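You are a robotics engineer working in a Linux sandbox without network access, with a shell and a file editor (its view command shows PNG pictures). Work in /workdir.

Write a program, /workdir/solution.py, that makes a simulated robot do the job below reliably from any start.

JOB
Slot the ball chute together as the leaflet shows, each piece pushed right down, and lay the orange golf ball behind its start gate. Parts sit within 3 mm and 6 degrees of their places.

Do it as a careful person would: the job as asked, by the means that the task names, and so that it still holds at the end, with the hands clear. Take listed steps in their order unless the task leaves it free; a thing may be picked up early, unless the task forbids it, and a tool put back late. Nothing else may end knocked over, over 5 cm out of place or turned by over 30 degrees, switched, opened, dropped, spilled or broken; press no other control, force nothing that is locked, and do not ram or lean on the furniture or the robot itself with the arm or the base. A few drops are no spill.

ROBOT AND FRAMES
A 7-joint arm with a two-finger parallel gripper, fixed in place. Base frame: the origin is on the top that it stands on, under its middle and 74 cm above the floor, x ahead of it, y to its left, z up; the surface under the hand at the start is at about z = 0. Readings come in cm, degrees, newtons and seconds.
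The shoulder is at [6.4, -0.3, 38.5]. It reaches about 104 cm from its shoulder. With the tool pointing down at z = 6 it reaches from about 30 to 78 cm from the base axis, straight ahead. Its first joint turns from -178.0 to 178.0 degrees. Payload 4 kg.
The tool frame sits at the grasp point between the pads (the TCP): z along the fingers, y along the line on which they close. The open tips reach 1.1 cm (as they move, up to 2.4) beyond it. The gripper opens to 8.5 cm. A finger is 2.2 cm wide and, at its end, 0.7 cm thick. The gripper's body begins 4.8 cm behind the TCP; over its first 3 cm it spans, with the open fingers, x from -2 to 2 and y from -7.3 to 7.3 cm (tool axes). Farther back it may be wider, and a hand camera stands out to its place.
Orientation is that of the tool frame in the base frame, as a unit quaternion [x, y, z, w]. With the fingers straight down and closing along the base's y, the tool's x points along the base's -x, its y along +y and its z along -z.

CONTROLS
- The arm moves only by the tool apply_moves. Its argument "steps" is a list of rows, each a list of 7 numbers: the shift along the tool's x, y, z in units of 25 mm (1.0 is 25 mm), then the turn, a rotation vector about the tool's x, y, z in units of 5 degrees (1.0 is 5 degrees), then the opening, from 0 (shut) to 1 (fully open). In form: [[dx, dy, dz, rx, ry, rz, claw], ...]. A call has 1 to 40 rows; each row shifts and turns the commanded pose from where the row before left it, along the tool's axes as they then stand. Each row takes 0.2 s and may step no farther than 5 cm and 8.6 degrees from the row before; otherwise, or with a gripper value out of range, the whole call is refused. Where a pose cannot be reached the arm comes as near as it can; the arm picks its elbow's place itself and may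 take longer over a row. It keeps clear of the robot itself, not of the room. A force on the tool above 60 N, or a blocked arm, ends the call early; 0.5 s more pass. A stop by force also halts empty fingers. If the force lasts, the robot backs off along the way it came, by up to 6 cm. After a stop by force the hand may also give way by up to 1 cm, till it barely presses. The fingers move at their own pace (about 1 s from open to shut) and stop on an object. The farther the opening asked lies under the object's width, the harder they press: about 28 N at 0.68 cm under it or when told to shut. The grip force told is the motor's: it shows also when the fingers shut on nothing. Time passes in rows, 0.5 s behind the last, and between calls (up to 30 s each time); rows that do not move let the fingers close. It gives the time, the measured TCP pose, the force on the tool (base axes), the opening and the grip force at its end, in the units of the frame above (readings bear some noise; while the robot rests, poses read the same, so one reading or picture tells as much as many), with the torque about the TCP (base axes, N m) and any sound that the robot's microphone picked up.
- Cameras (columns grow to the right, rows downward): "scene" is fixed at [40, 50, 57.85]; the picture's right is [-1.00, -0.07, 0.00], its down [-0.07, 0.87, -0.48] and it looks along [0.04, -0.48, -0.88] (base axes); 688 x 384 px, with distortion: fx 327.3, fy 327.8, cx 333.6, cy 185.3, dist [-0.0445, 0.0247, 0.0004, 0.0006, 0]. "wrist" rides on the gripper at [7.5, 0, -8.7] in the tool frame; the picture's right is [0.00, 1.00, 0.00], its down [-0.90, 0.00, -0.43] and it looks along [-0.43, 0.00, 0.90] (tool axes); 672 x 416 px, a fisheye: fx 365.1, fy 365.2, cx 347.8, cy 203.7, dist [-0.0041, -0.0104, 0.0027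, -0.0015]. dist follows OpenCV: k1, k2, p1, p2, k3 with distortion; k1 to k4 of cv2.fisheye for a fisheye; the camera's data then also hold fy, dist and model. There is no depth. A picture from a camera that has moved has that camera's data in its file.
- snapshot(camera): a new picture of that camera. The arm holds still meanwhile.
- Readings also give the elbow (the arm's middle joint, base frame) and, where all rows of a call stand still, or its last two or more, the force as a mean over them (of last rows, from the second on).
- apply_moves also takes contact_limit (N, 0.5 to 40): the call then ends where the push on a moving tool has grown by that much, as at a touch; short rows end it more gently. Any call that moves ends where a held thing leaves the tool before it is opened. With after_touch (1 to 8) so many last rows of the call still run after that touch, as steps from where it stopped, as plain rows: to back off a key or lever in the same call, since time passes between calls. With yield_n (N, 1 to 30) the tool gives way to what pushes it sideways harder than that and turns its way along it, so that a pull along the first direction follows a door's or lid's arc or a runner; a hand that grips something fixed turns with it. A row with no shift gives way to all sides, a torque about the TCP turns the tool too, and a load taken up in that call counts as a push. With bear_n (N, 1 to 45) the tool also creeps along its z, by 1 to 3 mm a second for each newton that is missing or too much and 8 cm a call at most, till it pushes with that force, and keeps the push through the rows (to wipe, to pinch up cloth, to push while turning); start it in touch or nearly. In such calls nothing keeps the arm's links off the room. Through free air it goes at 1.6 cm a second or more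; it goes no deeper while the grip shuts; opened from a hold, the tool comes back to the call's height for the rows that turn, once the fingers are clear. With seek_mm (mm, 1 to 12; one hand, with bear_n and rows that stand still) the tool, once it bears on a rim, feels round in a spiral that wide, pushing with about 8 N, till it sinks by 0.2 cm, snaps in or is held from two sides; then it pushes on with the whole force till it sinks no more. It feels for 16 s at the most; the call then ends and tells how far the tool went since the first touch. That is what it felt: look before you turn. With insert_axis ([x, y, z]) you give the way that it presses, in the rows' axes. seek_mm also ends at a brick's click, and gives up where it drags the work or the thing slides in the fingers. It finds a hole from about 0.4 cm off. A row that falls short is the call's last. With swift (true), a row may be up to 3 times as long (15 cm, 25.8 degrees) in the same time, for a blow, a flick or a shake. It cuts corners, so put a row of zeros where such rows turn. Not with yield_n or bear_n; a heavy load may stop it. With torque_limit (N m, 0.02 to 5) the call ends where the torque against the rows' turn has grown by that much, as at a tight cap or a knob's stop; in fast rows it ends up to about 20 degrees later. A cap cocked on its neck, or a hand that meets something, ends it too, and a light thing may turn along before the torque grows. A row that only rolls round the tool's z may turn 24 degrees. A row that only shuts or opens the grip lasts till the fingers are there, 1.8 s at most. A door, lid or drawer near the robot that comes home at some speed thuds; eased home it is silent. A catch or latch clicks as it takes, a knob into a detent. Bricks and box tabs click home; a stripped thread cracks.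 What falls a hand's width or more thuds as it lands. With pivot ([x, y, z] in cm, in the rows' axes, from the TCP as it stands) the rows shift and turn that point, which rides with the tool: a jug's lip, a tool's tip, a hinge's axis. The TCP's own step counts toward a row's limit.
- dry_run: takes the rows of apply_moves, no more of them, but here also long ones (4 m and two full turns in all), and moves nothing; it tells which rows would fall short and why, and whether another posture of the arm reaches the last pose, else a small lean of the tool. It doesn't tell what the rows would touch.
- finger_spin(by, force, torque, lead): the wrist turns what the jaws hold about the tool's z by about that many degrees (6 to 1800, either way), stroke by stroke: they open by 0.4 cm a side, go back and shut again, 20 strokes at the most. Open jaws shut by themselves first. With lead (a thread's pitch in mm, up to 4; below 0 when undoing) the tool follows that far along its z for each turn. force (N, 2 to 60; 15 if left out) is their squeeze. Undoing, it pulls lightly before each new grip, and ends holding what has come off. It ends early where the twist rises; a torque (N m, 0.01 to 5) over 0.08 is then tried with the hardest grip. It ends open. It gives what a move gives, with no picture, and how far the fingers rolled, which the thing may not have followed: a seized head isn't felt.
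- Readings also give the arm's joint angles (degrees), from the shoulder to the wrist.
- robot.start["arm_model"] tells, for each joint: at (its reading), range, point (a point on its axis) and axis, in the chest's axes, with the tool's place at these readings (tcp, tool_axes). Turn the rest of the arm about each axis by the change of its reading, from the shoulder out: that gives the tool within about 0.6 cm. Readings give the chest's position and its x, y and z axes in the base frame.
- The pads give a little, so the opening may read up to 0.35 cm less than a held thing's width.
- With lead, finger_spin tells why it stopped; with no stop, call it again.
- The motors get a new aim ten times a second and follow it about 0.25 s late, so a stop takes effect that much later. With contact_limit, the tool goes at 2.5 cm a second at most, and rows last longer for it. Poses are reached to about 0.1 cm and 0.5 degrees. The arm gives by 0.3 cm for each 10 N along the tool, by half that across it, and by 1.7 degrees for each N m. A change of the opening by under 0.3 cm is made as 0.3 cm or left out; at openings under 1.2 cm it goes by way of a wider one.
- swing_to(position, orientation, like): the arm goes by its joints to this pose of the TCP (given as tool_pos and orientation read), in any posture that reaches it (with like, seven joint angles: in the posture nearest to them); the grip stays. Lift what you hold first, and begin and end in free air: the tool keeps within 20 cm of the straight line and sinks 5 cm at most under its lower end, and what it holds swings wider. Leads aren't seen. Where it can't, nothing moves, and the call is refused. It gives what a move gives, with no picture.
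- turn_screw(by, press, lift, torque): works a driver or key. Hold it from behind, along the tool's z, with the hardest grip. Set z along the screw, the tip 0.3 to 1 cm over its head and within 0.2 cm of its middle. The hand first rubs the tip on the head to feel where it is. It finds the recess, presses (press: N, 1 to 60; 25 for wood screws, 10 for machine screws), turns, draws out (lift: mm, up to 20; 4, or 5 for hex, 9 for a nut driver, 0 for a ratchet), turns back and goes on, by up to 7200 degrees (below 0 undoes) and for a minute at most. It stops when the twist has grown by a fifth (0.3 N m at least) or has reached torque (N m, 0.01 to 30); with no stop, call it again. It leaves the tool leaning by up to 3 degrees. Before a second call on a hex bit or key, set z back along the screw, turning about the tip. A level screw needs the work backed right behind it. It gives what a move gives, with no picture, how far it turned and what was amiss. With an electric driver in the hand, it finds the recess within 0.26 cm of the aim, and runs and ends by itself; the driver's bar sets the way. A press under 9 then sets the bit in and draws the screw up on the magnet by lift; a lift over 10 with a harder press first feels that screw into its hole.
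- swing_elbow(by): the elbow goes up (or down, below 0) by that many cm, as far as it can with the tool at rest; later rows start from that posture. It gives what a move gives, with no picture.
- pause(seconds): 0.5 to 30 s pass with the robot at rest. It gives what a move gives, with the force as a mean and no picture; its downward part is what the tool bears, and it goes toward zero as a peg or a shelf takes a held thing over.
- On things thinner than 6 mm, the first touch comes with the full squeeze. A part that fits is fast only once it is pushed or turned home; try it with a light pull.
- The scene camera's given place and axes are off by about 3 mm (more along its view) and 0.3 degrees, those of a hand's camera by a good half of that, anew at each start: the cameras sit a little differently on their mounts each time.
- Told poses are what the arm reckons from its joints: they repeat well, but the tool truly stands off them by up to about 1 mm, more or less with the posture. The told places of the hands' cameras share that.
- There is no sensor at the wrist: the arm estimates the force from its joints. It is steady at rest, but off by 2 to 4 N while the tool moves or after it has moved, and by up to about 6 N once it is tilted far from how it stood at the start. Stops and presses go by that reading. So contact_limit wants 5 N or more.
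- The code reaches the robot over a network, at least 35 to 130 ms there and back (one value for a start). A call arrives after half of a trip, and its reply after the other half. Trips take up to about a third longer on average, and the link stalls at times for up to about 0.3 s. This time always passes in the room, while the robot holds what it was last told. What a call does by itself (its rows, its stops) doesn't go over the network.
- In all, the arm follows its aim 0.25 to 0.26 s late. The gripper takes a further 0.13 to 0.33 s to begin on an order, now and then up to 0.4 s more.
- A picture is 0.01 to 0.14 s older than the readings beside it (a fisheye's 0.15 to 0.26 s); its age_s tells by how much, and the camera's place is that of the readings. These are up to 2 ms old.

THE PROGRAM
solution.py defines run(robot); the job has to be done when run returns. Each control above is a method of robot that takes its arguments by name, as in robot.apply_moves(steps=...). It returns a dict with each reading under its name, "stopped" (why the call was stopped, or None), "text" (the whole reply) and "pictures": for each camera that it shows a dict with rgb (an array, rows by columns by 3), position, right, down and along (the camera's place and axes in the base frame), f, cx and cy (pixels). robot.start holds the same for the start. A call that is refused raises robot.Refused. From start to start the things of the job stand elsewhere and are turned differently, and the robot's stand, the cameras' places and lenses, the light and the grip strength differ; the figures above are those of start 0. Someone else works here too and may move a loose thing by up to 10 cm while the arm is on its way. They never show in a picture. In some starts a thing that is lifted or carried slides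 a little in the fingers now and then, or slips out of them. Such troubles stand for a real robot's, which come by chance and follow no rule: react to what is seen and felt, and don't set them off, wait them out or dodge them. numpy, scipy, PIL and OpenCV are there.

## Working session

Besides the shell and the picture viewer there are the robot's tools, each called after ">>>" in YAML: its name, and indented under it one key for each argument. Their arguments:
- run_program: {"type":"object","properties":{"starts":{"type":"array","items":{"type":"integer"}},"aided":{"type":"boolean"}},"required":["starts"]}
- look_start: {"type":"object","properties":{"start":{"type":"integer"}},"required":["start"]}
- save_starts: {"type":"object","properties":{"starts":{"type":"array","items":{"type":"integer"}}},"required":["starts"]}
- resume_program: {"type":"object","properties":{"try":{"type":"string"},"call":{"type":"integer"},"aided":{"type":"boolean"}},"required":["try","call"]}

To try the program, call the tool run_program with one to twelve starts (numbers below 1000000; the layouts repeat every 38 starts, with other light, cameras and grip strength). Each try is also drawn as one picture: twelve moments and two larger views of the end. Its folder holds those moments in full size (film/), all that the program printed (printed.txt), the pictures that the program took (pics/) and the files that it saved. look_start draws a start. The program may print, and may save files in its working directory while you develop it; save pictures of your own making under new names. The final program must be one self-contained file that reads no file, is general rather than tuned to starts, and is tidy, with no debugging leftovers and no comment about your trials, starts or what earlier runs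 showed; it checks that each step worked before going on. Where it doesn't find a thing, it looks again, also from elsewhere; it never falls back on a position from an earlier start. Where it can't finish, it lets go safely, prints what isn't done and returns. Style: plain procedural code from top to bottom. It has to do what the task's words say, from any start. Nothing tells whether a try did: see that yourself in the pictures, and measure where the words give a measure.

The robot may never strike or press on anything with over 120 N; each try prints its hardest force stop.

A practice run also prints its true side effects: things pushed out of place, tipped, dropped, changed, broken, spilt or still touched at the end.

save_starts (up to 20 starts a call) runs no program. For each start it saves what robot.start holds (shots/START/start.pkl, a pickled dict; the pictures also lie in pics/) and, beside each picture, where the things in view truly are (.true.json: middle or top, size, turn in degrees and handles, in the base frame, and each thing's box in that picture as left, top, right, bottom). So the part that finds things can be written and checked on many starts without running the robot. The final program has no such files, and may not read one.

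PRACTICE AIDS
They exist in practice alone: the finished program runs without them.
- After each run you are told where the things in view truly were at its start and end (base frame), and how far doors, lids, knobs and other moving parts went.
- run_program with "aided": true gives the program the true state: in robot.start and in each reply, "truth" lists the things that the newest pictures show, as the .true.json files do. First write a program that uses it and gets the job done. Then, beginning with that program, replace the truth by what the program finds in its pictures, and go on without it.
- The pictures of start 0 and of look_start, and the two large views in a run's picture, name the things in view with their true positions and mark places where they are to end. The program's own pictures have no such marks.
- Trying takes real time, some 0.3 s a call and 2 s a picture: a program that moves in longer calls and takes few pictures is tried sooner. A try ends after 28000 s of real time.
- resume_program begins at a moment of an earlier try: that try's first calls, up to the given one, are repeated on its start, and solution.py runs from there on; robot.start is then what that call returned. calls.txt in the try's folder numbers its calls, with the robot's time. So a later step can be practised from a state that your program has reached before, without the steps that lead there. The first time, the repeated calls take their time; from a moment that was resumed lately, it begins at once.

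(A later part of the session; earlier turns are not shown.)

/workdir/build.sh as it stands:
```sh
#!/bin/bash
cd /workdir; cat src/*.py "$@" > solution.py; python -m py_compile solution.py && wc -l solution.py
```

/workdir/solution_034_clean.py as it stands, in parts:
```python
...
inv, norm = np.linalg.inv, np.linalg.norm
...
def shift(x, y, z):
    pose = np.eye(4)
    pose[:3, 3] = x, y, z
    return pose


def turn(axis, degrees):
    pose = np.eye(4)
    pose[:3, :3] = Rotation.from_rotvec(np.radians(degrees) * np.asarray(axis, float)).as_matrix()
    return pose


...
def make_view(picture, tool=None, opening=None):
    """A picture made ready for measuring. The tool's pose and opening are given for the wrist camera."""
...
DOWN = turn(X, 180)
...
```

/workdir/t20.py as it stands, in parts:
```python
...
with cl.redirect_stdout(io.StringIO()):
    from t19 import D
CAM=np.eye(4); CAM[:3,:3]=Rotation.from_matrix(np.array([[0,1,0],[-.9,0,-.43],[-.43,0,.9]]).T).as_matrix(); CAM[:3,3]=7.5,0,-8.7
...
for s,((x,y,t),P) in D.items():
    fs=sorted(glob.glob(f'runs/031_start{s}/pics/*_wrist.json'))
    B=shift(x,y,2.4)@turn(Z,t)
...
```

>>> run_program:
  starts: [153,154,155,156,157,158,159,160,161,162,163,164]

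```text
start 153: the program ran to its end; ended at 502 s after 409 calls; force stops 0; side effects: none; picture: runs/034_start153/film.png
truly, at the start (base frame, cm): tall brace middle [40.0, 42.0, 6.8], turned -180.0 degrees; short brace middle [40.0, 48.0, 3.2], turned -180.0 degrees; chute bed middle [31.0, 72.5, 2.3], turned 0.0 degrees; chute side middle [31.0, 27.5, 6.3], turned 0.0 degrees; chute side middle [31.0, 32.5, 6.3], turned 0.0 degrees; start gate middle [40.0, 54.0, 3.9], turned -180.0 degrees; orange golf ball middle [40.0, 60.0, 4.0], turned 90.0 degrees; chute work board middle [31.0, 51.0, 1.3], turned 90.0 degrees; chute base middle [25.5, 51.0, 1.5], turned 90.0 degrees; ball chute leaflet middle [1.9, 53.1, 13.3], turned 92.0 degrees; green long-sleeved shirt middle [31.9, 9.9, 2.6], its own corners (two of the hem, then the upper outer ends) [[36.5, 10.5, 0.3], [37.0, 6.1, 0.1], [29.4, 3.8, 1.6], [24.0, 13.5, 0.4]], the middle of its top edge [28.6, 0.1, 0.2], 17% lying open
truly, at the end (base frame, cm): tall brace middle [25.5, 42.3, 7.0], turned -179.0 degrees; short brace middle [25.4, 53.9, 3.4], turned -179.0 degrees; chute bed middle [25.4, 51.3, 6.8], turned 90.0 degrees; chute side middle [28.3, 51.2, 7.7], turned 90.0 degrees; chute side middle [22.5, 51.1, 7.7], turned 90.0 degrees; start gate middle [25.4, 50.2, 9.5], turned -179.0 degrees; orange golf ball middle [25.3, 47.8, 10.6], turned 141.0 degrees; chute work board middle [31.0, 51.0, 1.3], turned 90.0 degrees; chute base middle [25.5, 50.9, 1.5], turned 90.0 degrees; ball chute leaflet middle [1.9, 53.1, 13.3], turned 92.0 degrees; green long-sleeved shirt middle [31.9, 9.9, 2.6], its own corners (two of the hem, then the upper outer ends) [[36.5, 10.5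, 0.3], [37.0, 6.1, 0.1], [29.4, 3.8, 1.6], [24.0, 13.5, 0.4]], the middle of its top edge [28.6, 0.1, 0.2], 17% lying open
The chute is slotted together and the ball lies behind its gate.

start 154: the program ran to its end; ended at 494 s after 415 calls; force stops 0; side effects: none; picture: runs/034_start154/film.png
truly, at the start (base frame, cm): tall brace middle [40.0, 37.0, 6.8], turned -180.0 degrees; short brace middle [40.0, 43.0, 3.2], turned 180.0 degrees; chute bed middle [31.0, 67.5, 2.3], turned 0.0 degrees; chute side middle [31.0, 22.5, 6.3], turned 0.0 degrees; chute side middle [31.0, 27.5, 6.3], turned 0.0 degrees; start gate middle [40.0, 49.0, 3.9], turned 180.0 degrees; orange golf ball middle [40.0, 55.0, 4.0], turned 90.0 degrees; ball chute leaflet middle [1.5, 49.2, 13.3], turned 85.0 degrees; chute base middle [25.5, 46.0, 1.5], turned 90.0 degrees; chute work board middle [31.0, 46.0, 1.3], turned 90.0 degrees
truly, at the end (base frame, cm): tall brace middle [25.5, 37.5, 7.0], turned -180.0 degrees; short brace middle [25.6, 49.0, 3.3], turned -180.0 degrees; chute bed middle [25.6, 46.4, 6.8], turned 89.0 degrees; chute side middle [28.4, 46.3, 7.7], turned 90.0 degrees; chute side middle [22.7, 46.2, 7.7], turned 90.0 degrees; start gate middle [25.5, 45.3, 9.5], turned -180.0 degrees; orange golf ball middle [25.5, 43.0, 10.6], turned 141.0 degrees; chute work board middle [31.0, 46.0, 1.3], turned 90.0 degrees; chute base middle [25.5, 46.0, 1.5], turned 90.0 degrees; ball chute leaflet middle [1.5, 49.2, 13.3], turned 85.0 degrees; green long-sleeved shirt middle [31.9, 4.9, 2.6], its own corners (two of the hem, then the upper outer ends) [[36.5, 5.5, 0.3], [37.0, 1.1, 0.1], [29.4, -1.2, 1.6], [24.0, 8.5, 0.4]], the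 middle of its top edge [28.6, -4.9, 0.2], 17% lying open
The chute is slotted together and the ball lies behind its gate.

start 155: the program ran to its end; ended at 592 s after 504 calls; force stops 0; side effects: none; picture: runs/034_start155/film.png
truly, at the start (base frame, cm): tall brace middle [35.0, 37.0, 6.8], turned -180.0 degrees; short brace middle [35.0, 43.0, 3.2], turned -180.0 degrees; chute bed middle [26.0, 67.5, 2.3], turned 0.0 degrees; chute side middle [26.0, 22.5, 6.3], turned 0.0 degrees; chute side middle [26.0, 27.5, 6.3], turned 0.0 degrees; start gate middle [35.0, 49.0, 3.9], turned -180.0 degrees; orange golf ball middle [35.0, 55.0, 4.0], turned 90.0 degrees; chute work board middle [26.0, 46.0, 1.3], turned 90.0 degrees; green long-sleeved shirt middle [26.9, 4.9, 2.6], its own corners (two of the hem, then the upper outer ends) [[31.5, 5.5, 0.3], [32.0, 1.1, 0.1], [24.4, -1.2, 1.6], [19.0, 8.5, 0.4]], the middle of its top edge [23.6, -4.9, 0.2], 17% lying open
truly, at the end (base frame, cm): tall brace middle [20.5, 37.5, 7.0], turned -180.0 degrees; short brace middle [20.5, 49.1, 3.4], turned -180.0 degrees; chute bed middle [20.6, 46.5, 6.8], turned 90.0 degrees; chute side middle [23.3, 46.3, 7.7], turned 90.0 degrees; chute side middle [17.7, 46.3, 7.7], turned 90.0 degrees; start gate middle [20.4, 45.4, 9.5], turned -180.0 degrees; orange golf ball middle [20.7, 43.0, 10.6], turned 140.0 degrees; chute work board middle [26.0, 46.0, 1.3], turned 90.0 degrees; chute base middle [20.5, 46.1, 1.5], turned 90.0 degrees; ball chute leaflet middle [-3.6, 47.0, 13.3], turned 80.0 degrees; green long-sleeved shirt middle [26.9, 4.9, 2.6], its own corners (two of the hem, then the upper outer ends) [[31.5, 5.5, 0.3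], [32.0, 1.1, 0.1], [24.4, -1.2, 1.6], [19.0, 8.5, 0.4]], the middle of its top edge [23.6, -4.9, 0.2], 17% lying open
The chute is slotted together and the ball lies behind its gate.

start 156: the program ran to its end; ended at 504 s after 418 calls; force stops 0; side effects: none; picture: runs/034_start156/film.png
truly, at the start (base frame, cm): tall brace middle [54.4, 4.9, 6.8], turned 135.0 degrees; short brace middle [58.7, 9.2, 3.2], turned 135.0 degrees; chute bed middle [69.7, 32.9, 2.3], turned -45.0 degrees; chute side middle [37.8, 1.1, 6.3], turned -45.0 degrees; chute side middle [41.4, 4.6, 6.3], turned -45.0 degrees; start gate middle [62.9, 13.4, 3.9], turned 135.0 degrees; orange golf ball middle [67.2, 17.7, 4.0], turned 45.0 degrees; ball chute leaflet middle [30.7, 36.4, 13.3], turned 53.0 degrees; chute base middle [50.6, 21.6, 1.5], turned 45.0 degrees; chute work board middle [54.4, 17.7, 1.3], turned 45.0 degrees
truly, at the end (base frame, cm): tall brace middle [44.5, 15.5, 7.0], turned 135.0 degrees; short brace middle [52.7, 23.5, 3.3], turned 135.0 degrees; chute bed middle [51.0, 21.7, 6.8], turned 44.0 degrees; chute side middle [52.8, 19.6, 7.7], turned 44.0 degrees; chute side middle [48.8, 23.6, 7.7], turned 44.0 degrees; start gate middle [50.1, 20.9, 9.5], turned 135.0 degrees; orange golf ball middle [48.4, 19.3, 10.6], turned 97.0 degrees; chute work board middle [54.5, 17.7, 1.3], turned 45.0 degrees; chute base middle [50.6, 21.4, 1.5], turned 45.0 degrees; ball chute leaflet middle [30.7, 36.4, 13.3], turned 53.0 degrees; green long-sleeved shirt middle [26.0, -12.0, 2.6], its own corners (two of the hem, then the upper outer ends) [[29.7, -14.9, 0.3], [26.9, -18.3, 0.1], [19.9, -14.6, 1.6], [23.0, -3.9, 0.4]],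 the middle of its top edge [16.7, -16.6, 0.2], 17% lying open
The chute is slotted together and the ball lies behind its gate.

start 157: the program ran to its end; ended at 485 s after 423 calls; force stops 0; side effects: none; picture: runs/034_start157/film.png
truly, at the start (base frame, cm): tall brace middle [61.5, 12.0, 6.8], turned 135.0 degrees; short brace middle [65.8, 16.2, 3.2], turned 135.0 degrees; chute bed middle [76.7, 39.9, 2.3], turned -45.0 degrees; chute side middle [44.9, 8.1, 6.3], turned -45.0 degrees; chute side middle [48.4, 11.7, 6.3], turned -45.0 degrees; start gate middle [70.0, 20.5, 3.9], turned 135.0 degrees; orange golf ball middle [74.3, 24.7, 4.0], turned 45.0 degrees; ball chute leaflet middle [45.2, 46.9, 13.3], turned 43.0 degrees; chute base middle [57.6, 28.6, 1.5], turned 45.0 degrees; chute work board middle [61.5, 24.7, 1.3], turned 45.0 degrees
truly, at the end (base frame, cm): tall brace middle [51.6, 22.7, 7.0], turned 136.0 degrees; short brace middle [59.8, 30.8, 3.4], turned 136.0 degrees; chute bed middle [58.0, 29.0, 6.8], turned 45.0 degrees; chute side middle [59.9, 26.9, 7.7], turned 45.0 degrees; chute side middle [55.8, 30.8, 7.7], turned 45.0 degrees; start gate middle [57.2, 28.2, 9.5], turned 136.0 degrees; orange golf ball middle [55.5, 26.5, 10.6], turned 98.0 degrees; chute work board middle [61.6, 24.8, 1.3], turned 45.0 degrees; chute base middle [57.7, 28.7, 1.5], turned 45.0 degrees; ball chute leaflet middle [45.2, 46.9, 13.3], turned 43.0 degrees; green long-sleeved shirt middle [33.1, -5.0, 2.6], its own corners (two of the hem, then the upper outer ends) [[36.8, -7.8, 0.3], [34.0, -11.3, 0.1], [27.0, -7.5, 1.6], [30.1, 3.2, 0.4]], the middle of its top edge [23.8, -9.5, 0.2], 17% lying open
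The chute is slotted together and the ball lies behind its gate.

start 158: the program ran to its end; ended at 496 s after 423 calls; force stops 0; side effects: none; picture: runs/034_start158/film.png
truly, at the start (base frame, cm): tall brace middle [54.4, 4.9, 6.8], turned 135.0 degrees; short brace middle [58.7, 9.2, 3.2], turned 135.0 degrees; chute bed middle [69.7, 32.9, 2.3], turned -45.0 degrees; chute side middle [37.8, 1.1, 6.3], turned -45.0 degrees; chute side middle [41.4, 4.6, 6.3], turned -45.0 degrees; start gate middle [62.9, 13.4, 3.9], turned 135.0 degrees; orange golf ball middle [67.2, 17.7, 4.0], turned 45.0 degrees; green long-sleeved shirt middle [26.0, -12.0, 2.6], its own corners (two of the hem, then the upper outer ends) [[29.7, -14.9, 0.3], [26.9, -18.3, 0.1], [19.9, -14.6, 1.6], [23.0, -3.9, 0.4]], the middle of its top edge [16.7, -16.6, 0.2], 17% lying open
truly, at the end (base frame, cm): tall brace middle [44.4, 15.4, 7.0], turned 135.0 degrees; short brace middle [52.7, 23.5, 3.4], turned 135.0 degrees; chute bed middle [50.9, 21.7, 6.8], turned 44.0 degrees; chute side middle [52.7, 19.6, 7.7], turned 44.0 degrees; chute side middle [48.7, 23.6, 7.7], turned 45.0 degrees; start gate middle [50.0, 21.0, 9.5], turned 135.0 degrees; orange golf ball middle [48.3, 19.3, 10.6], turned 95.0 degrees; chute work board middle [54.4, 17.6, 1.3], turned 45.0 degrees; chute base middle [50.5, 21.4, 1.5], turned 45.0 degrees; ball chute leaflet middle [31.0, 34.6, 13.3], turned 39.0 degrees; green long-sleeved shirt middle [26.0, -12.0, 2.6], its own corners (two of the hem, then the upper outer ends) [[29.7, -14.9, 0.3], [26.9, -18.3, 0.1], [19.9, -14.6, 1.6], [23.0, -3.9, 0.4]], the middle of its top edge [16.7, -16.6, 0.2], 17% lying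 open
The chute is slotted together and the ball lies behind its gate.

start 159: the program ran to its end; ended at 523 s after 447 calls; force stops 0; side effects: none; picture: runs/034_start159/film.png
truly, at the start (base frame, cm): tall brace middle [54.4, 4.9, 6.8], turned 135.0 degrees; short brace middle [58.7, 9.2, 3.2], turned 135.0 degrees; chute bed middle [69.7, 32.9, 2.3], turned -45.0 degrees; chute side middle [37.8, 1.1, 6.3], turned -45.0 degrees; chute side middle [41.4, 4.6, 6.3], turned -45.0 degrees; start gate middle [62.9, 13.4, 3.9], turned 135.0 degrees; orange golf ball middle [67.2, 17.7, 4.0], turned 45.0 degrees; chute work board middle [54.5, 17.7, 1.3], turned 45.0 degrees; chute base middle [50.6, 21.6, 1.5], turned 45.0 degrees; ball chute leaflet middle [34.6, 39.9, 13.3], turned 42.0 degrees; green long-sleeved shirt middle [26.0, -12.0, 2.6], its own corners (two of the hem, then the upper outer ends) [[29.7, -14.9, 0.3], [26.9, -18.3, 0.1], [19.9, -14.6, 1.6], [23.0, -3.9, 0.4]], the middle of its top edge [16.7, -16.6, 0.2], 17% lying open
truly, at the end (base frame, cm): tall brace middle [44.2, 15.4, 7.0], turned 136.0 degrees; short brace middle [52.5, 23.4, 3.4], turned 136.0 degrees; chute bed middle [50.7, 21.6, 6.8], turned 44.0 degrees; chute side middle [52.5, 19.5, 7.7], turned 44.0 degrees; chute side middle [48.5, 23.5, 7.7], turned 44.0 degrees; start gate middle [49.8, 20.9, 9.5], turned 135.0 degrees; orange golf ball middle [48.1, 19.3, 10.6], turned 95.0 degrees; chute work board middle [54.4, 17.7, 1.3], turned 45.0 degrees; chute base middle [50.3, 21.3, 1.5], turned 45.0 degrees; ball chute leaflet middle [34.6, 39.9, 13.3], turned 42.0 degrees; green long-sleeved shirt middle [26.0, -12.0, 2.6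], its own corners (two of the hem, then the upper outer ends) [[29.7, -14.9, 0.3], [26.9, -18.3, 0.1], [19.9, -14.6, 1.6], [23.0, -3.9, 0.4]], the middle of its top edge [16.7, -16.6, 0.2], 17% lying open
The chute is slotted together and the ball lies behind its gate.

start 160: the program ran to its end; ended at 504 s after 419 calls; force stops 0; side effects: none; picture: runs/034_start160/film.png
truly, at the start (base frame, cm): tall brace middle [35.0, 42.0, 6.8], turned -180.0 degrees; short brace middle [35.0, 48.0, 3.2], turned -180.0 degrees; chute bed middle [26.0, 72.5, 2.3], turned 0.0 degrees; chute side middle [26.0, 27.5, 6.3], turned 0.0 degrees; chute side middle [26.0, 32.5, 6.3], turned 0.0 degrees; start gate middle [35.0, 54.0, 3.9], turned -180.0 degrees; orange golf ball middle [35.0, 60.0, 4.0], turned 90.0 degrees; chute work board middle [26.0, 51.0, 1.3], turned 90.0 degrees; chute base middle [20.5, 51.0, 1.5], turned 90.0 degrees; ball chute leaflet middle [-2.7, 46.3, 13.3], turned 88.0 degrees; green long-sleeved shirt middle [26.9, 9.9, 2.6], its own corners (two of the hem, then the upper outer ends) [[31.5, 10.5, 0.3], [32.0, 6.1, 0.1], [24.4, 3.8, 1.6], [19.0, 13.5, 0.4]], the middle of its top edge [23.6, 0.1, 0.2], 17% lying open
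truly, at the end (base frame, cm): tall brace middle [20.5, 42.5, 7.0], turned -179.0 degrees; short brace middle [20.5, 54.0, 3.3], turned -179.0 degrees; chute bed middle [20.6, 51.4, 6.8], turned 89.0 degrees; chute side middle [23.4, 51.3, 7.7], turned 90.0 degrees; chute side middle [17.7, 51.2, 7.7], turned 90.0 degrees; start gate middle [20.5, 50.3, 9.6], turned -179.0 degrees; orange golf ball middle [20.4, 47.9, 10.6], turned 141.0 degrees; chute work board middle [26.0, 51.0, 1.3], turned 90.0 degrees; chute base middle [20.5, 51.0, 1.5], turned 90.0 degrees; ball chute leaflet middle [-2.7, 46.3, 13.3], turned 88.0 degrees; green long-sleeved shirt middle [26.9, 9.9, 2.6], its own corners (two of the hem, then the upper outer ends) [[31.5, 10.5, 0.3], [32.0, 6.1, 0.1], [24.4, 3.8, 1.6], [19.0, 13.5, 0.4]], the middle of its top edge [23.6, 0.1, 0.2], 17% lying open
The chute is slotted together and the ball lies behind its gate.

start 161: the program ran to its end; ended at 504 s after 410 calls; force stops 0; side effects: none; picture: runs/034_start161/film.png
truly, at the start (base frame, cm): tall brace middle [40.0, 42.0, 6.8], turned -180.0 degrees; short brace middle [40.0, 48.0, 3.2], turned -180.0 degrees; chute bed middle [31.0, 72.5, 2.3], turned 0.0 degrees; chute side middle [31.0, 27.5, 6.3], turned 0.0 degrees; chute side middle [31.0, 32.5, 6.3], turned 0.0 degrees; start gate middle [40.0, 54.0, 3.9], turned -180.0 degrees; orange golf ball middle [40.0, 60.0, 4.0], turned 90.0 degrees; ball chute leaflet middle [3.1, 48.5, 13.3], turned 87.0 degrees
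truly, at the end (base frame, cm): tall brace middle [25.5, 42.3, 7.0], turned -179.0 degrees; short brace middle [25.6, 53.8, 3.4], turned -179.0 degrees; chute bed middle [25.6, 51.2, 6.8], turned 89.0 degrees; chute side middle [28.4, 51.1, 7.7], turned 90.0 degrees; chute side middle [22.7, 51.1, 7.7], turned 90.0 degrees; start gate middle [25.5, 50.1, 9.5], turned -179.0 degrees; orange golf ball middle [25.4, 47.8, 10.6], turned 139.0 degrees; chute work board middle [31.0, 51.0, 1.3], turned 90.0 degrees; chute base middle [25.6, 50.8, 1.5], turned 90.0 degrees; ball chute leaflet middle [3.1, 48.5, 13.3], turned 87.0 degrees; green long-sleeved shirt middle [31.9, 9.9, 2.6], its own corners (two of the hem, then the upper outer ends) [[36.5, 10.5, 0.3], [37.0, 6.1, 0.1], [29.4, 3.8, 1.6], [24.0, 13.5, 0.4]], the middle of its top edge [28.6, 0.1, 0.2], 17% lying open
The chute is slotted together and the ball lies behind its gate.

start 162: the program ran to its end; ended at 490 s after 429 calls; force stops 0; side effects: none; picture: runs/034_start162/film.png
truly, at the start (base frame, cm): tall brace middle [40.0, 32.0, 6.8], turned -180.0 degrees; short brace middle [40.0, 38.0, 3.2], turned -180.0 degrees; chute bed middle [31.0, 62.5, 2.3], turned 0.0 degrees; chute side middle [31.0, 17.5, 6.3], turned 0.0 degrees; chute side middle [31.0, 22.5, 6.3], turned 0.0 degrees; start gate middle [40.0, 44.0, 3.9], turned -180.0 degrees; orange golf ball middle [40.0, 50.0, 4.0], turned 90.0 degrees; ball chute leaflet middle [0.2, 43.7, 13.3], turned 96.0 degrees; chute base middle [25.5, 41.0, 1.5], turned 90.0 degrees
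truly, at the end (base frame, cm): tall brace middle [25.5, 32.5, 7.0], turned -179.0 degrees; short brace middle [25.5, 44.0, 3.4], turned -179.0 degrees; chute bed middle [25.5, 41.4, 6.8], turned 90.0 degrees; chute side middle [28.3, 41.3, 7.7], turned 90.0 degrees; chute side middle [22.7, 41.2, 7.7], turned 90.0 degrees; start gate middle [25.4, 40.3, 9.6], turned -179.0 degrees; orange golf ball middle [25.5, 38.0, 10.6], turned 139.0 degrees; chute work board middle [31.0, 41.0, 1.3], turned 90.0 degrees; chute base middle [25.5, 41.0, 1.5], turned 90.0 degrees; ball chute leaflet middle [0.2, 43.7, 13.3], turned 96.0 degrees; green long-sleeved shirt middle [31.9, -0.1, 2.6], its own corners (two of the hem, then the upper outer ends) [[36.5, 0.5, 0.3], [37.0, -3.9, 0.1], [29.4, -6.2, 1.6], [24.0, 3.5, 0.4]], the middle of its top edge [28.6, -9.9, 0.2], 17% lying open
The chute is slotted together and the ball lies behind its gate.

start 163: the program ran to its end; ended at 504 s after 420 calls; force stops 0; side effects: none; picture: runs/034_start163/film.png
truly, at the start (base frame, cm): tall brace middle [40.0, 42.0, 6.8], turned -180.0 degrees; short brace middle [40.0, 48.0, 3.2], turned 180.0 degrees; chute bed middle [31.0, 72.5, 2.3], turned 0.0 degrees; chute side middle [31.0, 27.5, 6.3], turned 0.0 degrees; chute side middle [31.0, 32.5, 6.3], turned 0.0 degrees; start gate middle [40.0, 54.0, 3.9], turned 180.0 degrees; orange golf ball middle [40.0, 60.0, 4.0], turned 90.0 degrees; green long-sleeved shirt middle [31.9, 9.9, 2.6], its own corners (two of the hem, then the upper outer ends) [[36.5, 10.5, 0.3], [37.0, 6.1, 0.1], [29.4, 3.8, 1.6], [24.0, 13.5, 0.4]], the middle of its top edge [28.6, 0.1, 0.2], 17% lying open; chute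 work board middle [31.0, 51.0, 1.3], turned 90.0 degrees
truly, at the end (base frame, cm): tall brace middle [25.5, 42.5, 7.0], turned -179.0 degrees; short brace middle [25.5, 54.0, 3.4], turned -179.0 degrees; chute bed middle [25.5, 51.5, 6.8], turned 90.0 degrees; chute side middle [28.4, 51.3, 7.7], turned 90.0 degrees; chute side middle [22.6, 51.2, 7.7], turned 90.0 degrees; start gate middle [25.5, 50.3, 9.5], turned -179.0 degrees; orange golf ball middle [25.5, 48.0, 10.6], turned 141.0 degrees; chute work board middle [31.0, 51.0, 1.3], turned 90.0 degrees; chute base middle [25.5, 51.0, 1.5], turned 90.0 degrees; ball chute leaflet middle [2.6, 52.4, 13.3], turned 86.0 degrees; green long-sleeved shirt middle [31.9, 9.9, 2.6], its own corners (two of the hem, then the upper outer ends) [[36.5, 10.5, 0.3], [37.0, 6.1, 0.1], [29.4, 3.8, 1.6], [24.0, 13.5, 0.4]], the middle of its top edge [28.6, 0.1, 0.2], 17% lying open
The chute is slotted together and the ball lies behind its gate.

start 164: the program ran to its end; ended at 492 s after 430 calls; force stops 0; side effects: none; picture: runs/034_start164/film.png
truly, at the start (base frame, cm): tall brace middle [35.0, 37.0, 6.8], turned -180.0 degrees; short brace middle [35.0, 43.0, 3.2], turned -180.0 degrees; chute bed middle [26.0, 67.5, 2.3], turned 0.0 degrees; chute side middle [26.0, 22.5, 6.3], turned 0.0 degrees; chute side middle [26.0, 27.5, 6.3], turned 0.0 degrees; start gate middle [35.0, 49.0, 3.9], turned -180.0 degrees; orange golf ball middle [35.0, 55.0, 4.0], turned 90.0 degrees; ball chute leaflet middle [-1.3, 49.0, 13.3], turned 91.0 degrees; chute base middle [20.5, 46.0, 1.5], turned 90.0 degrees; chute work board middle [26.0, 46.0, 1.3], turned 90.0 degrees
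truly, at the end (base frame, cm): tall brace middle [20.5, 37.4, 7.0], turned -179.0 degrees; short brace middle [20.5, 48.9, 3.3], turned -179.0 degrees; chute bed middle [20.6, 46.4, 6.8], turned 89.0 degrees; chute side middle [23.4, 46.2, 7.7], turned 89.0 degrees; chute side middle [17.7, 46.2, 7.7], turned 90.0 degrees; start gate middle [20.5, 45.3, 9.6], turned -179.0 degrees; orange golf ball middle [20.5, 42.9, 10.6], turned 141.0 degrees; chute work board middle [26.0, 46.0, 1.3], turned 90.0 degrees; chute base middle [20.5, 45.9, 1.5], turned 90.0 degrees; ball chute leaflet middle [-1.3, 49.0, 13.3], turned 91.0 degrees; green long-sleeved shirt middle [26.9, 4.9, 2.6], its own corners (two of the hem, then the upper outer ends) [[31.5, 5.5, 0.3], [32.0, 1.1, 0.1], [24.4, -1.2, 1.6], [19.0, 8.5, 0.4]], the middle of its top edge [23.6, -4.9, 0.2], 17% lying open
The chute is slotted together and the ball lies behind its gate.
```

```bash
cd /workdir && cat > t19.py <<'EOF'
import numpy as np
RUN='034'
D={
153:((25.5,50.9,90),[(25.5,42.3,7.0),(25.4,53.9,3.4),(25.4,51.3,6.8),(28.3,51.2,7.7),(22.5,51.1,7.7),(25.4,50.2,9.5),(25.3,47.8,10.6)]),
154:((25.5,46.0,90),[(25.5,37.5,7.0),(25.6,49.0,3.3),(25.6,46.4,6.8),(28.4,46.3,7.7),(22.7,46.2,7.7),(25.5,45.3,9.5),(25.5,43.0,10.6)]),
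155:((20.5,46.1,90),[(20.5,37.5,7.0),(20.5,49.1,3.4),(20.6,46.5,6.8),(23.3,46.3,7.7),(17.7,46.3,7.7),(20.4,45.4,9.5),(20.7,43.0,10.6)]),
156:((50.6,21.4,45),[(44.5,15.5,7.0),(52.7,23.5,3.3),(51.0,21.7,6.8),(52.8,19.6,7.7),(48.8,23.6,7.7),(50.1,20.9,9.5),(48.4,19.3,10.6)]),
157:((57.7,28.7,45),[(51.6,22.7,7.0),(59.8,30.8,3.4),(58.0,29.0,6.8),(59.9,26.9,7.7),(55.8,30.8,7.7),(57.2,28.2,9.5),(55.5,26.5,10.6)]),
158:((50.5,21.4,45),[(44.4,15.4,7.0),(52.7,23.5,3.4),(50.9,21.7,6.8),(52.7,19.6,7.7),(48.7,23.6,7.7),(50.0,21.0,9.5),(48.3,19.3,10.6)]),
159:((50.3,21.3,45),[(44.2,15.4,7.0),(52.5,23.4,3.4),(50.7,21.6,6.8),(52.5,19.5,7.7),(48.5,23.5,7.7),(49.8,20.9,9.5),(48.1,19.3,10.6)]),
160:((20.5,51.0,90),[(20.5,42.5,7.0),(20.5,54.0,3.3),(20.6,51.4,6.8),(23.4,51.3,7.7),(17.7,51.2,7.7),(20.5,50.3,9.6),(20.4,47.9,10.6)]),
161:((25.6,50.8,90),[(25.5,42.3,7.0),(25.6,53.8,3.4),(25.6,51.2,6.8),(28.4,51.1,7.7),(22.7,51.1,7.7),(25.5,50.1,9.5),(25.4,47.8,10.6)]),
162:((25.5,41.0,90),[(25.5,32.5,7.0),(25.5,44.0,3.4),(25.5,41.4,6.8),(28.3,41.3,7.7),(22.7,41.2,7.7),(25.4,40.3,9.6),(25.5,38.0,10.6)]),
163:((25.5,51.0,90),[(25.5,42.5,7.0),(25.5,54.0,3.4),(25.5,51.5,6.8),(28.4,51.3,7.7),(22.6,51.2,7.7),(25.5,50.3,9.5),(25.5,48.0,10.6)]),
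164:((20.5,45.9,90),[(20.5,37.4,7.0),(20.5,48.9,3.3),(20.6,46.4,6.8),(23.4,46.2,7.7),(17.7,46.2,7.7),(20.5,45.3,9.6),(20.5,42.9,10.6)])}
G=np.array([(-8.5,0,7.0),(3,0,3.35),(0.4,0,6.8),(0.25,-2.85,7.7),(0.25,2.85,7.7),(-0.78,0,9.5),(-3.1,0,10.6)])
for s,((x,y,t),P) in D.items():
    c,n=np.cos(np.radians(t)),np.sin(np.radians(t)); R=np.array([[c,-n,0],[n,c,0],[0,0,1]])
    print(s,(10*np.linalg.norm((np.array(P)-(x,y,0))@R-G,axis=1)).round(1))
EOF
sed -i 's/from t19 import D/from t19 import D,RUN/; s#runs/031_start#runs/{RUN}_start#' t20.py; python t19.py; python t20.py | cut -c1-60; cat t14.py; python t14.py runs/034_start159 runs/034_start156 runs/031_start142 runs/034_start155
```

```text
153 [1.  1.1 1.  0.7 1.6 1.3 2. ]
154 [0.  1.1 1.  0.7 0.7 0.8 1. ]
155 [1.  0.5 1.  0.7 0.7 1.3 2. ]
156 [1.4 0.6 1.2 0.4 0.4 0.7 0.9]
157 [0.9 0.6 0.2 0.4 1.1 0.7 0.1]
158 [0.9 1.  1.2 0.4 0.4 1.6 0.9]
159 [1.4 1.  1.2 0.4 0.4 1.6 1.9]
160 [0.  0.5 1.  0.7 0.7 1.3 1. ]
161 [1.  0.5 0.  0.7 0.7 1.3 2.2]
162 [0.  0.5 0.  0.7 0.7 1.6 1. ]
163 [0.  0.5 1.  0.7 0.7 0.8 1. ]
164 [0.  0.5 1.4 0.7 0.7 2.1 1. ]
153 gate turn [0.47 5.29 0.64] total 5.35 sup 0.98 others [0
154 gate turn [0.32 5.23 0.44] total 5.26 sup 0.88 others [-
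155 gate turn [0.32 5.30 0.75] total 5.36 sup 0.82 others [ 
156 gate turn [0.33 4.94 0.03] total 4.95 sup 0.83 others [-
157 gate turn [0.19 5.00 0.84] total 5.08 sup 0.93 others [ 
158 gate turn [0.14 5.07 0.51] total 5.1 sup 0.89 others [ 0
159 gate turn [0.42 5.29 0.74] total 5.35 sup 0.91 others [ 
160 gate turn [0.16 5.20 0.79] total 5.26 sup 0.86 others [-
161 gate turn [0.10 5.28 0.81] total 5.35 sup 0.89 others [ 
162 gate turn [-0.00  5.28  0.56] total 5.31 sup 0.87 others
163 gate turn [-0.26  5.23  0.36] total 5.25 sup 0.86 others
164 gate turn [-0.15  4.97  0.68] total 5.02 sup 0.95 others
import pickle,sys,numpy as np
np.set_printoptions(suppress=True,precision=2,linewidth=200)
for r in sys.argv[1:]:
    rec=pickle.load(open(r+'/rec.pkl','rb')); b0=None; out=[]
    for x in rec:
        if x[0] in('plan',):
            b=x[3]['poses']['base']
            if b0 is None: b0=b
            d=(np.linalg.inv(b0)@b)[:2,3]; out.append('%s %d,%d'%(x[2][:4],*np.round(100*d)))
    print(r[-8:],' | '.join(out))Traceback (most recent call last):
  File "/workdir/t14.py", line 4, in <module>
    rec=pickle.load(open(r+'/rec.pkl','rb')); b0=None; out=[]
                    ~~~~^^^^^^^^^^^^^^^^^^^
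FileNotFoundError: [Errno 2] No such file or directory: 'runs/034_start159/rec.pkl'
```

```bash
cd /workdir && python - <<'EOF'
import cv2,glob,numpy as np
F=sorted(glob.glob('runs/034_start155/pics/*_wrist.png'))[6:]
print(len(F), len(glob.glob('runs/034_start154/pics/*_wrist.png'))-6)
ims=[]
for f in F:
    im=cv2.resize(cv2.imread(f),(200,124),interpolation=cv2.INTER_AREA); cv2.putText(im,f.split('/')[-1][:3],(3,14),0,.5,(0,255,255),2); ims.append(im)
while len(ims)%9: ims.append(ims[0]*0)
cv2.imwrite('/tmp/m.png',np.vstack([np.hstack(ims[i:i+9]) for i in range(0,len(ims),9)]))
EOF
```

```text
80 70
```

View /tmp/m.png

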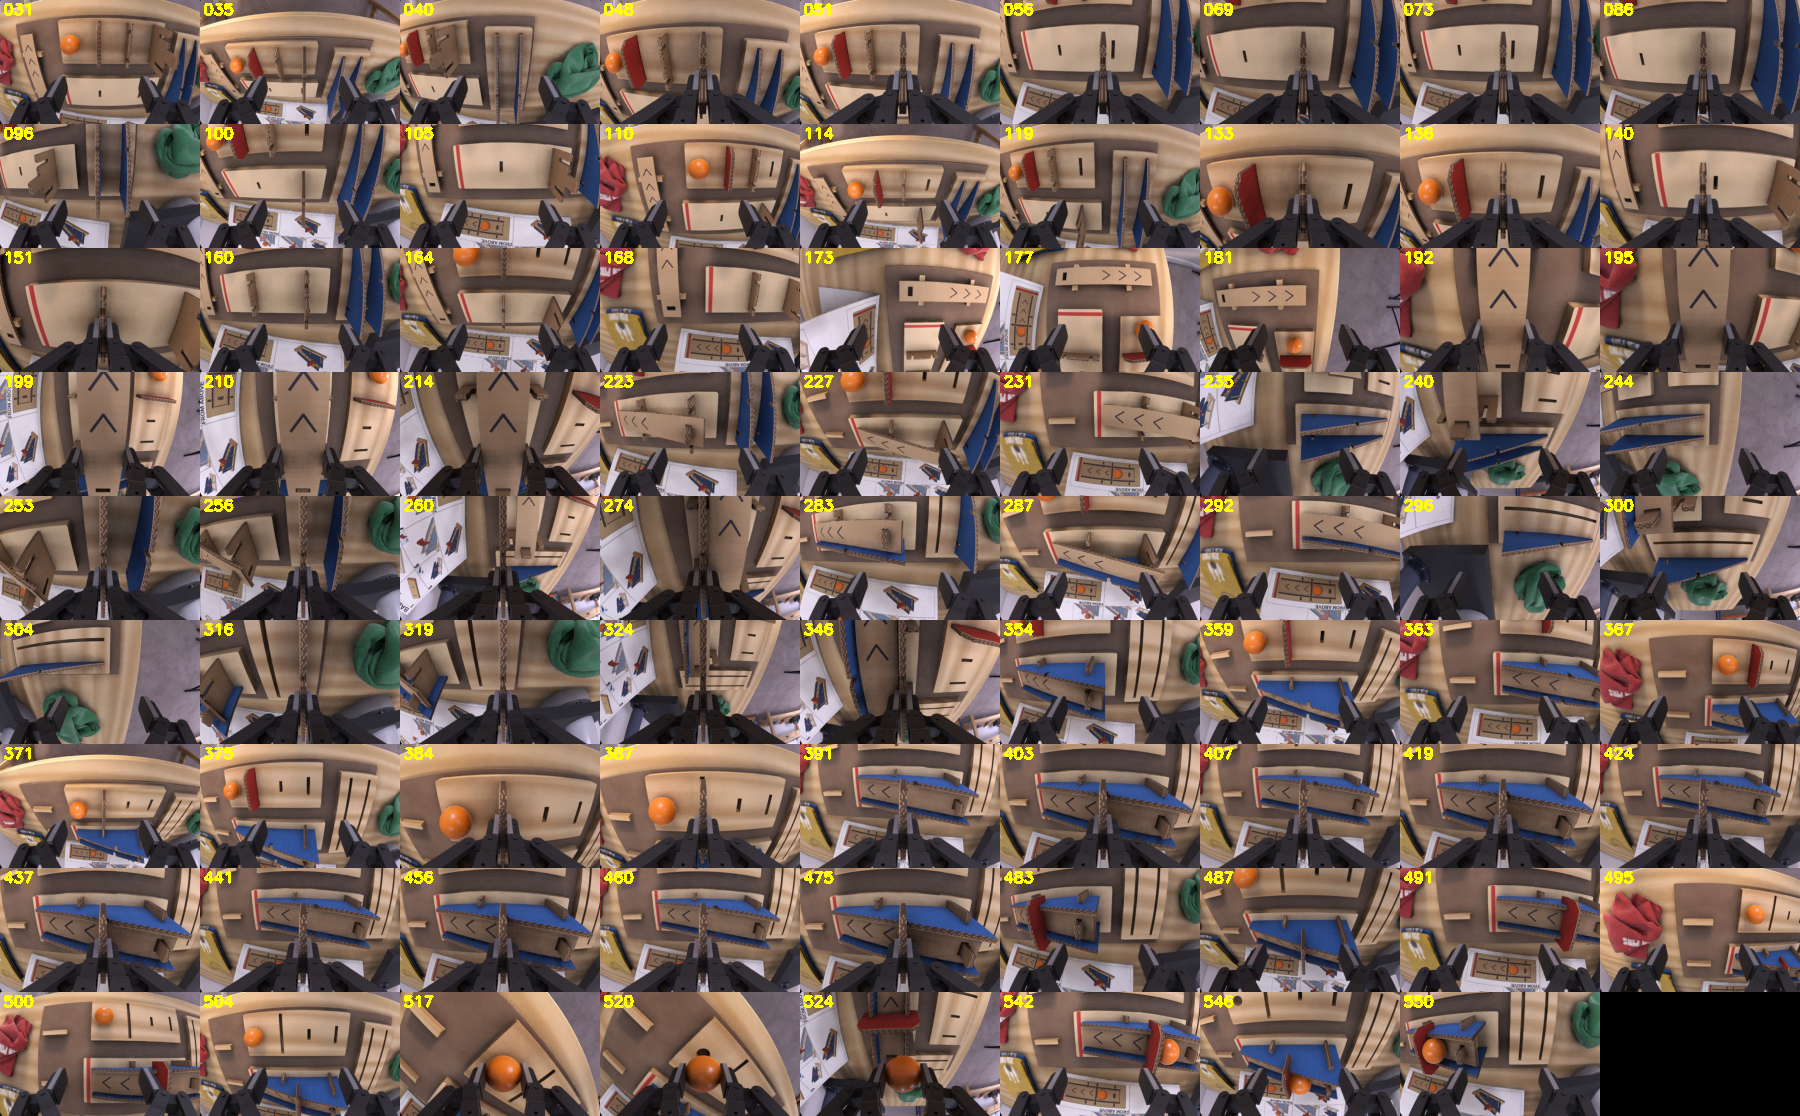

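```bash
cd /workdir && ./build.sh dev/trace.py; for d in runs/028_* runs/031_* runs/034_*; do echo -n "${d: -3}:$(ls $d/pics/*_wrist.png | wc -l) "; done
```

```text
1497 solution.py
122:95 123:76 124:76 125:76 126:76 127:78 128:76 129:76 130:76 131:76 133:77 134:76 141:78 142:76 143:76 144:76 145:76 146:76 147:76 148:76 149:76 150:76 151:76 152:76 153:76 154:76 155:86 156:76 157:76 158:76 159:78 160:76 161:76 162:76 163:76 164:76 
```

>>> run_program:
  starts: [155,159]
  aided: true

```text
start 155: the program ran to its end; ended at 509 s after 430 calls; force stops 0; side effects: none; picture: runs/035_start155/film.png
truly, at the start (base frame, cm): tall brace middle [35.0, 37.0, 6.8], turned -180.0 degrees; short brace middle [35.0, 43.0, 3.2], turned -180.0 degrees; chute bed middle [26.0, 67.5, 2.3], turned 0.0 degrees; chute side middle [26.0, 22.5, 6.3], turned 0.0 degrees; chute side middle [26.0, 27.5, 6.3], turned 0.0 degrees; start gate middle [35.0, 49.0, 3.9], turned -180.0 degrees; orange golf ball middle [35.0, 55.0, 4.0], turned 90.0 degrees; chute work board middle [26.0, 46.0, 1.3], turned 90.0 degrees; green long-sleeved shirt middle [26.9, 4.9, 2.6], its own corners (two of the hem, then the upper outer ends) [[31.5, 5.5, 0.3], [32.0, 1.1, 0.1], [24.4, -1.2, 1.6], [19.0, 8.5, 0.4]], the middle of its top edge [23.6, -4.9, 0.2], 17% lying open
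truly, at the end (base frame, cm): tall brace middle [20.6, 37.6, 7.0], turned -179.0 degrees; short brace middle [20.6, 49.1, 3.3], turned -179.0 degrees; chute bed middle [20.6, 46.6, 6.8], turned 90.0 degrees; chute side middle [23.4, 46.4, 7.7], turned 90.0 degrees; chute side middle [17.8, 46.3, 7.7], turned 90.0 degrees; start gate middle [20.7, 45.4, 9.5], turned -179.0 degrees; orange golf ball middle [20.7, 43.1, 10.6], turned 139.0 degrees; chute work board middle [26.0, 46.0, 1.3], turned 90.0 degrees; chute base middle [20.6, 46.1, 1.5], turned 90.0 degrees; ball chute leaflet middle [-3.6, 47.0, 13.3], turned 80.0 degrees; green long-sleeved shirt middle [26.9, 4.9, 2.6], its own corners (two of the hem, then the upper outer ends) [[31.5, 5.5, 0.3], [32.0, 1.1, 0.1], [24.4, -1.2, 1.6], [19.0, 8.5, 0.4]], the middle of its top edge [23.6, -4.9, 0.2], 17% lying open
The chute is slotted together and the ball lies behind its gate.

start 159: the program ran to its end; ended at 491 s after 413 calls; force stops 0; side effects: none; picture: runs/035_start159/film.png
truly, at the start (base frame, cm): tall brace middle [54.4, 4.9, 6.8], turned 135.0 degrees; short brace middle [58.7, 9.2, 3.2], turned 135.0 degrees; chute bed middle [69.7, 32.9, 2.3], turned -45.0 degrees; chute side middle [37.8, 1.1, 6.3], turned -45.0 degrees; chute side middle [41.4, 4.6, 6.3], turned -45.0 degrees; start gate middle [62.9, 13.4, 3.9], turned 135.0 degrees; orange golf ball middle [67.2, 17.7, 4.0], turned 45.0 degrees; chute work board middle [54.5, 17.7, 1.3], turned 45.0 degrees; chute base middle [50.6, 21.6, 1.5], turned 45.0 degrees; ball chute leaflet middle [34.6, 39.9, 13.3], turned 42.0 degrees; green long-sleeved shirt middle [26.0, -12.0, 2.6], its own corners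 (two of the hem, then the upper outer ends) [[29.7, -14.9, 0.3], [26.9, -18.3, 0.1], [19.9, -14.6, 1.6], [23.0, -3.9, 0.4]], the middle of its top edge [16.7, -16.6, 0.2], 17% lying open
truly, at the end (base frame, cm): tall brace middle [44.4, 15.5, 7.0], turned 136.0 degrees; short brace middle [52.7, 23.5, 3.4], turned 136.0 degrees; chute bed middle [50.8, 21.8, 6.8], turned 44.0 degrees; chute side middle [52.8, 19.6, 7.7], turned 44.0 degrees; chute side middle [48.7, 23.6, 7.7], turned 44.0 degrees; start gate middle [50.0, 21.0, 9.5], turned 136.0 degrees; orange golf ball middle [48.4, 19.3, 10.6], turned 96.0 degrees; chute work board middle [54.5, 17.7, 1.3], turned 45.0 degrees; chute base middle [50.5, 21.4, 1.5], turned 45.0 degrees; ball chute leaflet middle [34.6, 39.9, 13.3], turned 42.0 degrees; green long-sleeved shirt middle [26.0, -12.0, 2.6], its own corners (two of the hem, then the upper outer ends) [[29.7, -14.9, 0.3], [26.9, -18.3, 0.1], [19.9, -14.6, 1.6], [23.0, -3.9, 0.4]], the middle of its top edge [16.7, -16.6, 0.2], 17% lying open
The chute is slotted together and the ball lies behind its gate.
```

```bash
cd /workdir && python t14.py runs/035_* runs/033_* runs/026_*; grep -hE "survey|gate|BLOCK|STOP|SLID" runs/035_start155/trace.txt | cut -c1-190
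```

```text
start155 tall 0,0 | shor 1,0 | bed 4,-7 | firs 3,-5 | seco 3,-4 | gate 7,-8 | ball 8,-11
start159 tall 0,0 | shor -1,3 | bed 0,1 | firs 0,0 | seco -10,-5 | gate -11,-5 | ball -10,-6
start137 tall 0,0 | shor -5,0 | bed -3,-5 | firs -5,-3 | seco -8,-7 | gate -11,-13 | ball -8,-12
start142 tall 0,0 | shor -9,5 | bed -10,-3 | firs -9,2 | seco -10,1 | gate -10,-2 | ball -12,1
start144 tall 0,0 | shor -2,6 | bed 1,1 | firs 0,0 | seco -1,-2 | gate -1,-3 | ball -8,-2
start146 tall 0,0 | shor 0,0 | bed 1,-3 | firs 0,-4 | seco 2,0 | gate 0,-4 | ball 2,-2
start147 tall 0,0 | shor -1,-1 | bed -1,-4 | firs -1,-3 | seco 1,-2 | gate -2,-5 | ball -2,-6
start149 tall 0,0 | shor -1,2 | bed 0,1 | firs 1,1 | seco 2,2 | gate 1,1 | ball 3,0
start100 tall 0,0 | shor 0,0 | bed 1,-2 | firs -1,-3 | seco 1,1 | gate 2,-2 | ball 4,-3
start101 tall 0,0 | shor 2,7 | bed 1,0 | firs 1,1 | seco 3,0 | gate 2,-3 | ball 2,0
start102 tall 0,0 | shor 1,2 | bed 1,-1 | firs 1,-2 | seco 3,0 | gate 3,-1 | ball 2,-1
start103 tall 0,0 | shor -1,3 | bed -7,0 | firs -9,-1 | seco -5,1 | gate -5,-2 | ball -11,-1
start104 tall 0,0 | shor -3,2 | bed 0,-3 | firs 0,-3 | seco 1,-1 | gate 1,-3 | ball 2,-2
start105 tall 0,0 | shor -3,1 | bed -4,-1 | firs -4,-1 | seco -4,0 | gate -3,-1 | ball -8,-3
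start106 tall 0,0 | shor -8,3 | bed -16,2 | firs -15,2 | seco -14,4 | gate -15,-1 | ball -20,1
start107 tall 0,0 | shor -6,2 | bed -4,4 | firs -4,3 | seco -3,4 | gate -3,4 | gate -9,3 | ball -9,0
start108 tall 0,0 | shor -3,2 | bed -2,1 | firs -1,-1 | seco 1,3 | gate 0,-2 | ball 3,0
start109 tall 0,0 | shor -5,-1 | bed -3,1 | firs -3,1 | seco -3,3 | gate -1,1 | ball -3,1
start110 tall 0,0 | shor -3,3 | bed -3,-1 | firs -2,0 | seco 1,2 | gate -1,-1 | ball -6,-1
start111 tall 0,0 | shor -2,0 | bed 1,-2 | firs -1,1 | seco 1,2 | gate 4,0 | ball 2,-2
 20    32  survey mount [ 0.04 -0.03  0.04 -0.17  0.13 -0.14] bias [ 0.06  0.01 -0.11] base [ 0.01  5.48  2.40  0.01  0.00 -0.04] 2.32 ERR [ 0.10 -0.06 -0.08] true tilt 0 yaw 90.0
172   209   SLID bed 0.93 [ 0.02  0.03 -0.07 -1.93  0.56  0.11] 4.48 ERR [ 0.03 -0.09  0.06] true tilt 1 yaw 91.0
175   215   SLID bed 0.98 [-0.02 -0.04  0.07  2.48 -0.54 -0.19] 4.48 ERR [ 0.06 -0.06 -0.08] true tilt 20 yaw 90.0
325   392  inspect gate True 0.88 moved [ 0.04 -0.16  0.17 -1.14 -0.16 -0.07]  ERR [ 0.04 -0.06 -0.25] true tilt 0 yaw -180.0
325   392  PLAN gate pinch [ 0.00  5.00 -0.00 90.00  0.00  0.00] seat [ -0.78   0.00   4.20  69.98 -68.18 -68.18] wrist [ 57.61  43.65 -60.11] [ 47.86  34.78 -70.41] 0s
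338   409  grip gate 0.94 [-0.00  0.00  0.00  0.00 -0.00  0.00] 0.64 ERR [ 0.02 -0.11 -0.20] true tilt 1 yaw 180.0
342   413  grip gate 0.94 [-0.00  0.00  0.00  0.00 -0.00  0.00] 0.64 ERR [ 0.01 -0.12 -0.25] true tilt 0 yaw -179.0
361   432   grip gate 0.95 [-0.00  0.00  0.00 -0.00 -0.00  0.00] 0.64 ERR [ 0.05 -0.04 -0.24] true tilt 0 yaw -178.0
361   432  lower gate [ 0.00  0.00 -0.00] miss [-0.01 -0.02 -0.15] [-1.0, -3.6, 11.8]
377   448  inspect gate True 0.87 moved [ 0.02  0.04 -0.03  0.52 -0.38  0.24] SEAT [-0.04 -0.08 -0.12] [-0.13 -0.45 -0.38] ERR [ 0.06 -0.04 -0.21] true tilt 0 yaw -178.0
```

```bash
cd /workdir && cat > t21.py <<'EOF'
from dev.viz import *
from PIL import Image
CAM=np.eye(4); CAM[:3,:3]=Rotation.from_matrix(np.array([[0,1,0],[-.9,0,-.43],[-.43,0,.9]]).T).as_matrix(); CAM[:3,3]=7.5,0,-8.7
def load(f,o=8.53):
    p=json.load(open(f)); p['rgb']=np.array(Image.open(f[:-5]+'.png').convert('RGB'))
    return make_view(p,make_view(p)['camera']@inv(CAM),o)
B=shift(20.5,46,2.4)@turn(Z,90)
for run,ids in (('034_start155',(48,69,86,384,403,419,437,456,475)),):
    for i in ids:
        v=load(f'runs/{run}/pics/{i:03d}_wrist.json'); T=inv(B)@v['tool']; print(i,T[:3,3],Rotation.from_matrix((T@inv(DOWN))[:3,:3]).as_euler('ZYX',degrees=True))
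ims=[cv2.resize(cv2.imread(f'runs/034_start155/pics/{i}_wrist.png')[50:270,230:470],None,fx=2,fy=2,interpolation=cv2.INTER_CUBIC) for i in (384,403,419,437,456,475)]
cv2.imwrite('/tmp/m.png',np.vstack([np.hstack(ims[:3]),np.hstack(ims[3:])]))
EOF
python t21.py
```

```text
48 [ -8.94 -14.54   7.47] [-89.81  -0.46   0.40]
69 [-8.32 -0.04  8.80] [-89.48  -0.39   0.01]
86 [-8.34 -0.06  7.70] [-89.73  -0.46  -0.25]
384 [  3.10 -14.57   3.39] [-89.96  -0.22  -0.84]
403 [-0.44 -0.23 10.01] [-88.47  -1.29   0.39]
419 [-0.43 -0.27  9.99] [-88.36  -0.97   0.62]
437 [-0.68 -0.24 10.07] [-88.30   0.45  -0.07]
456 [-0.52 -0.02 10.11] [-88.54   0.74   0.22]
475 [-0.63 -0.02  8.96] [-88.61   0.50   0.10]
```

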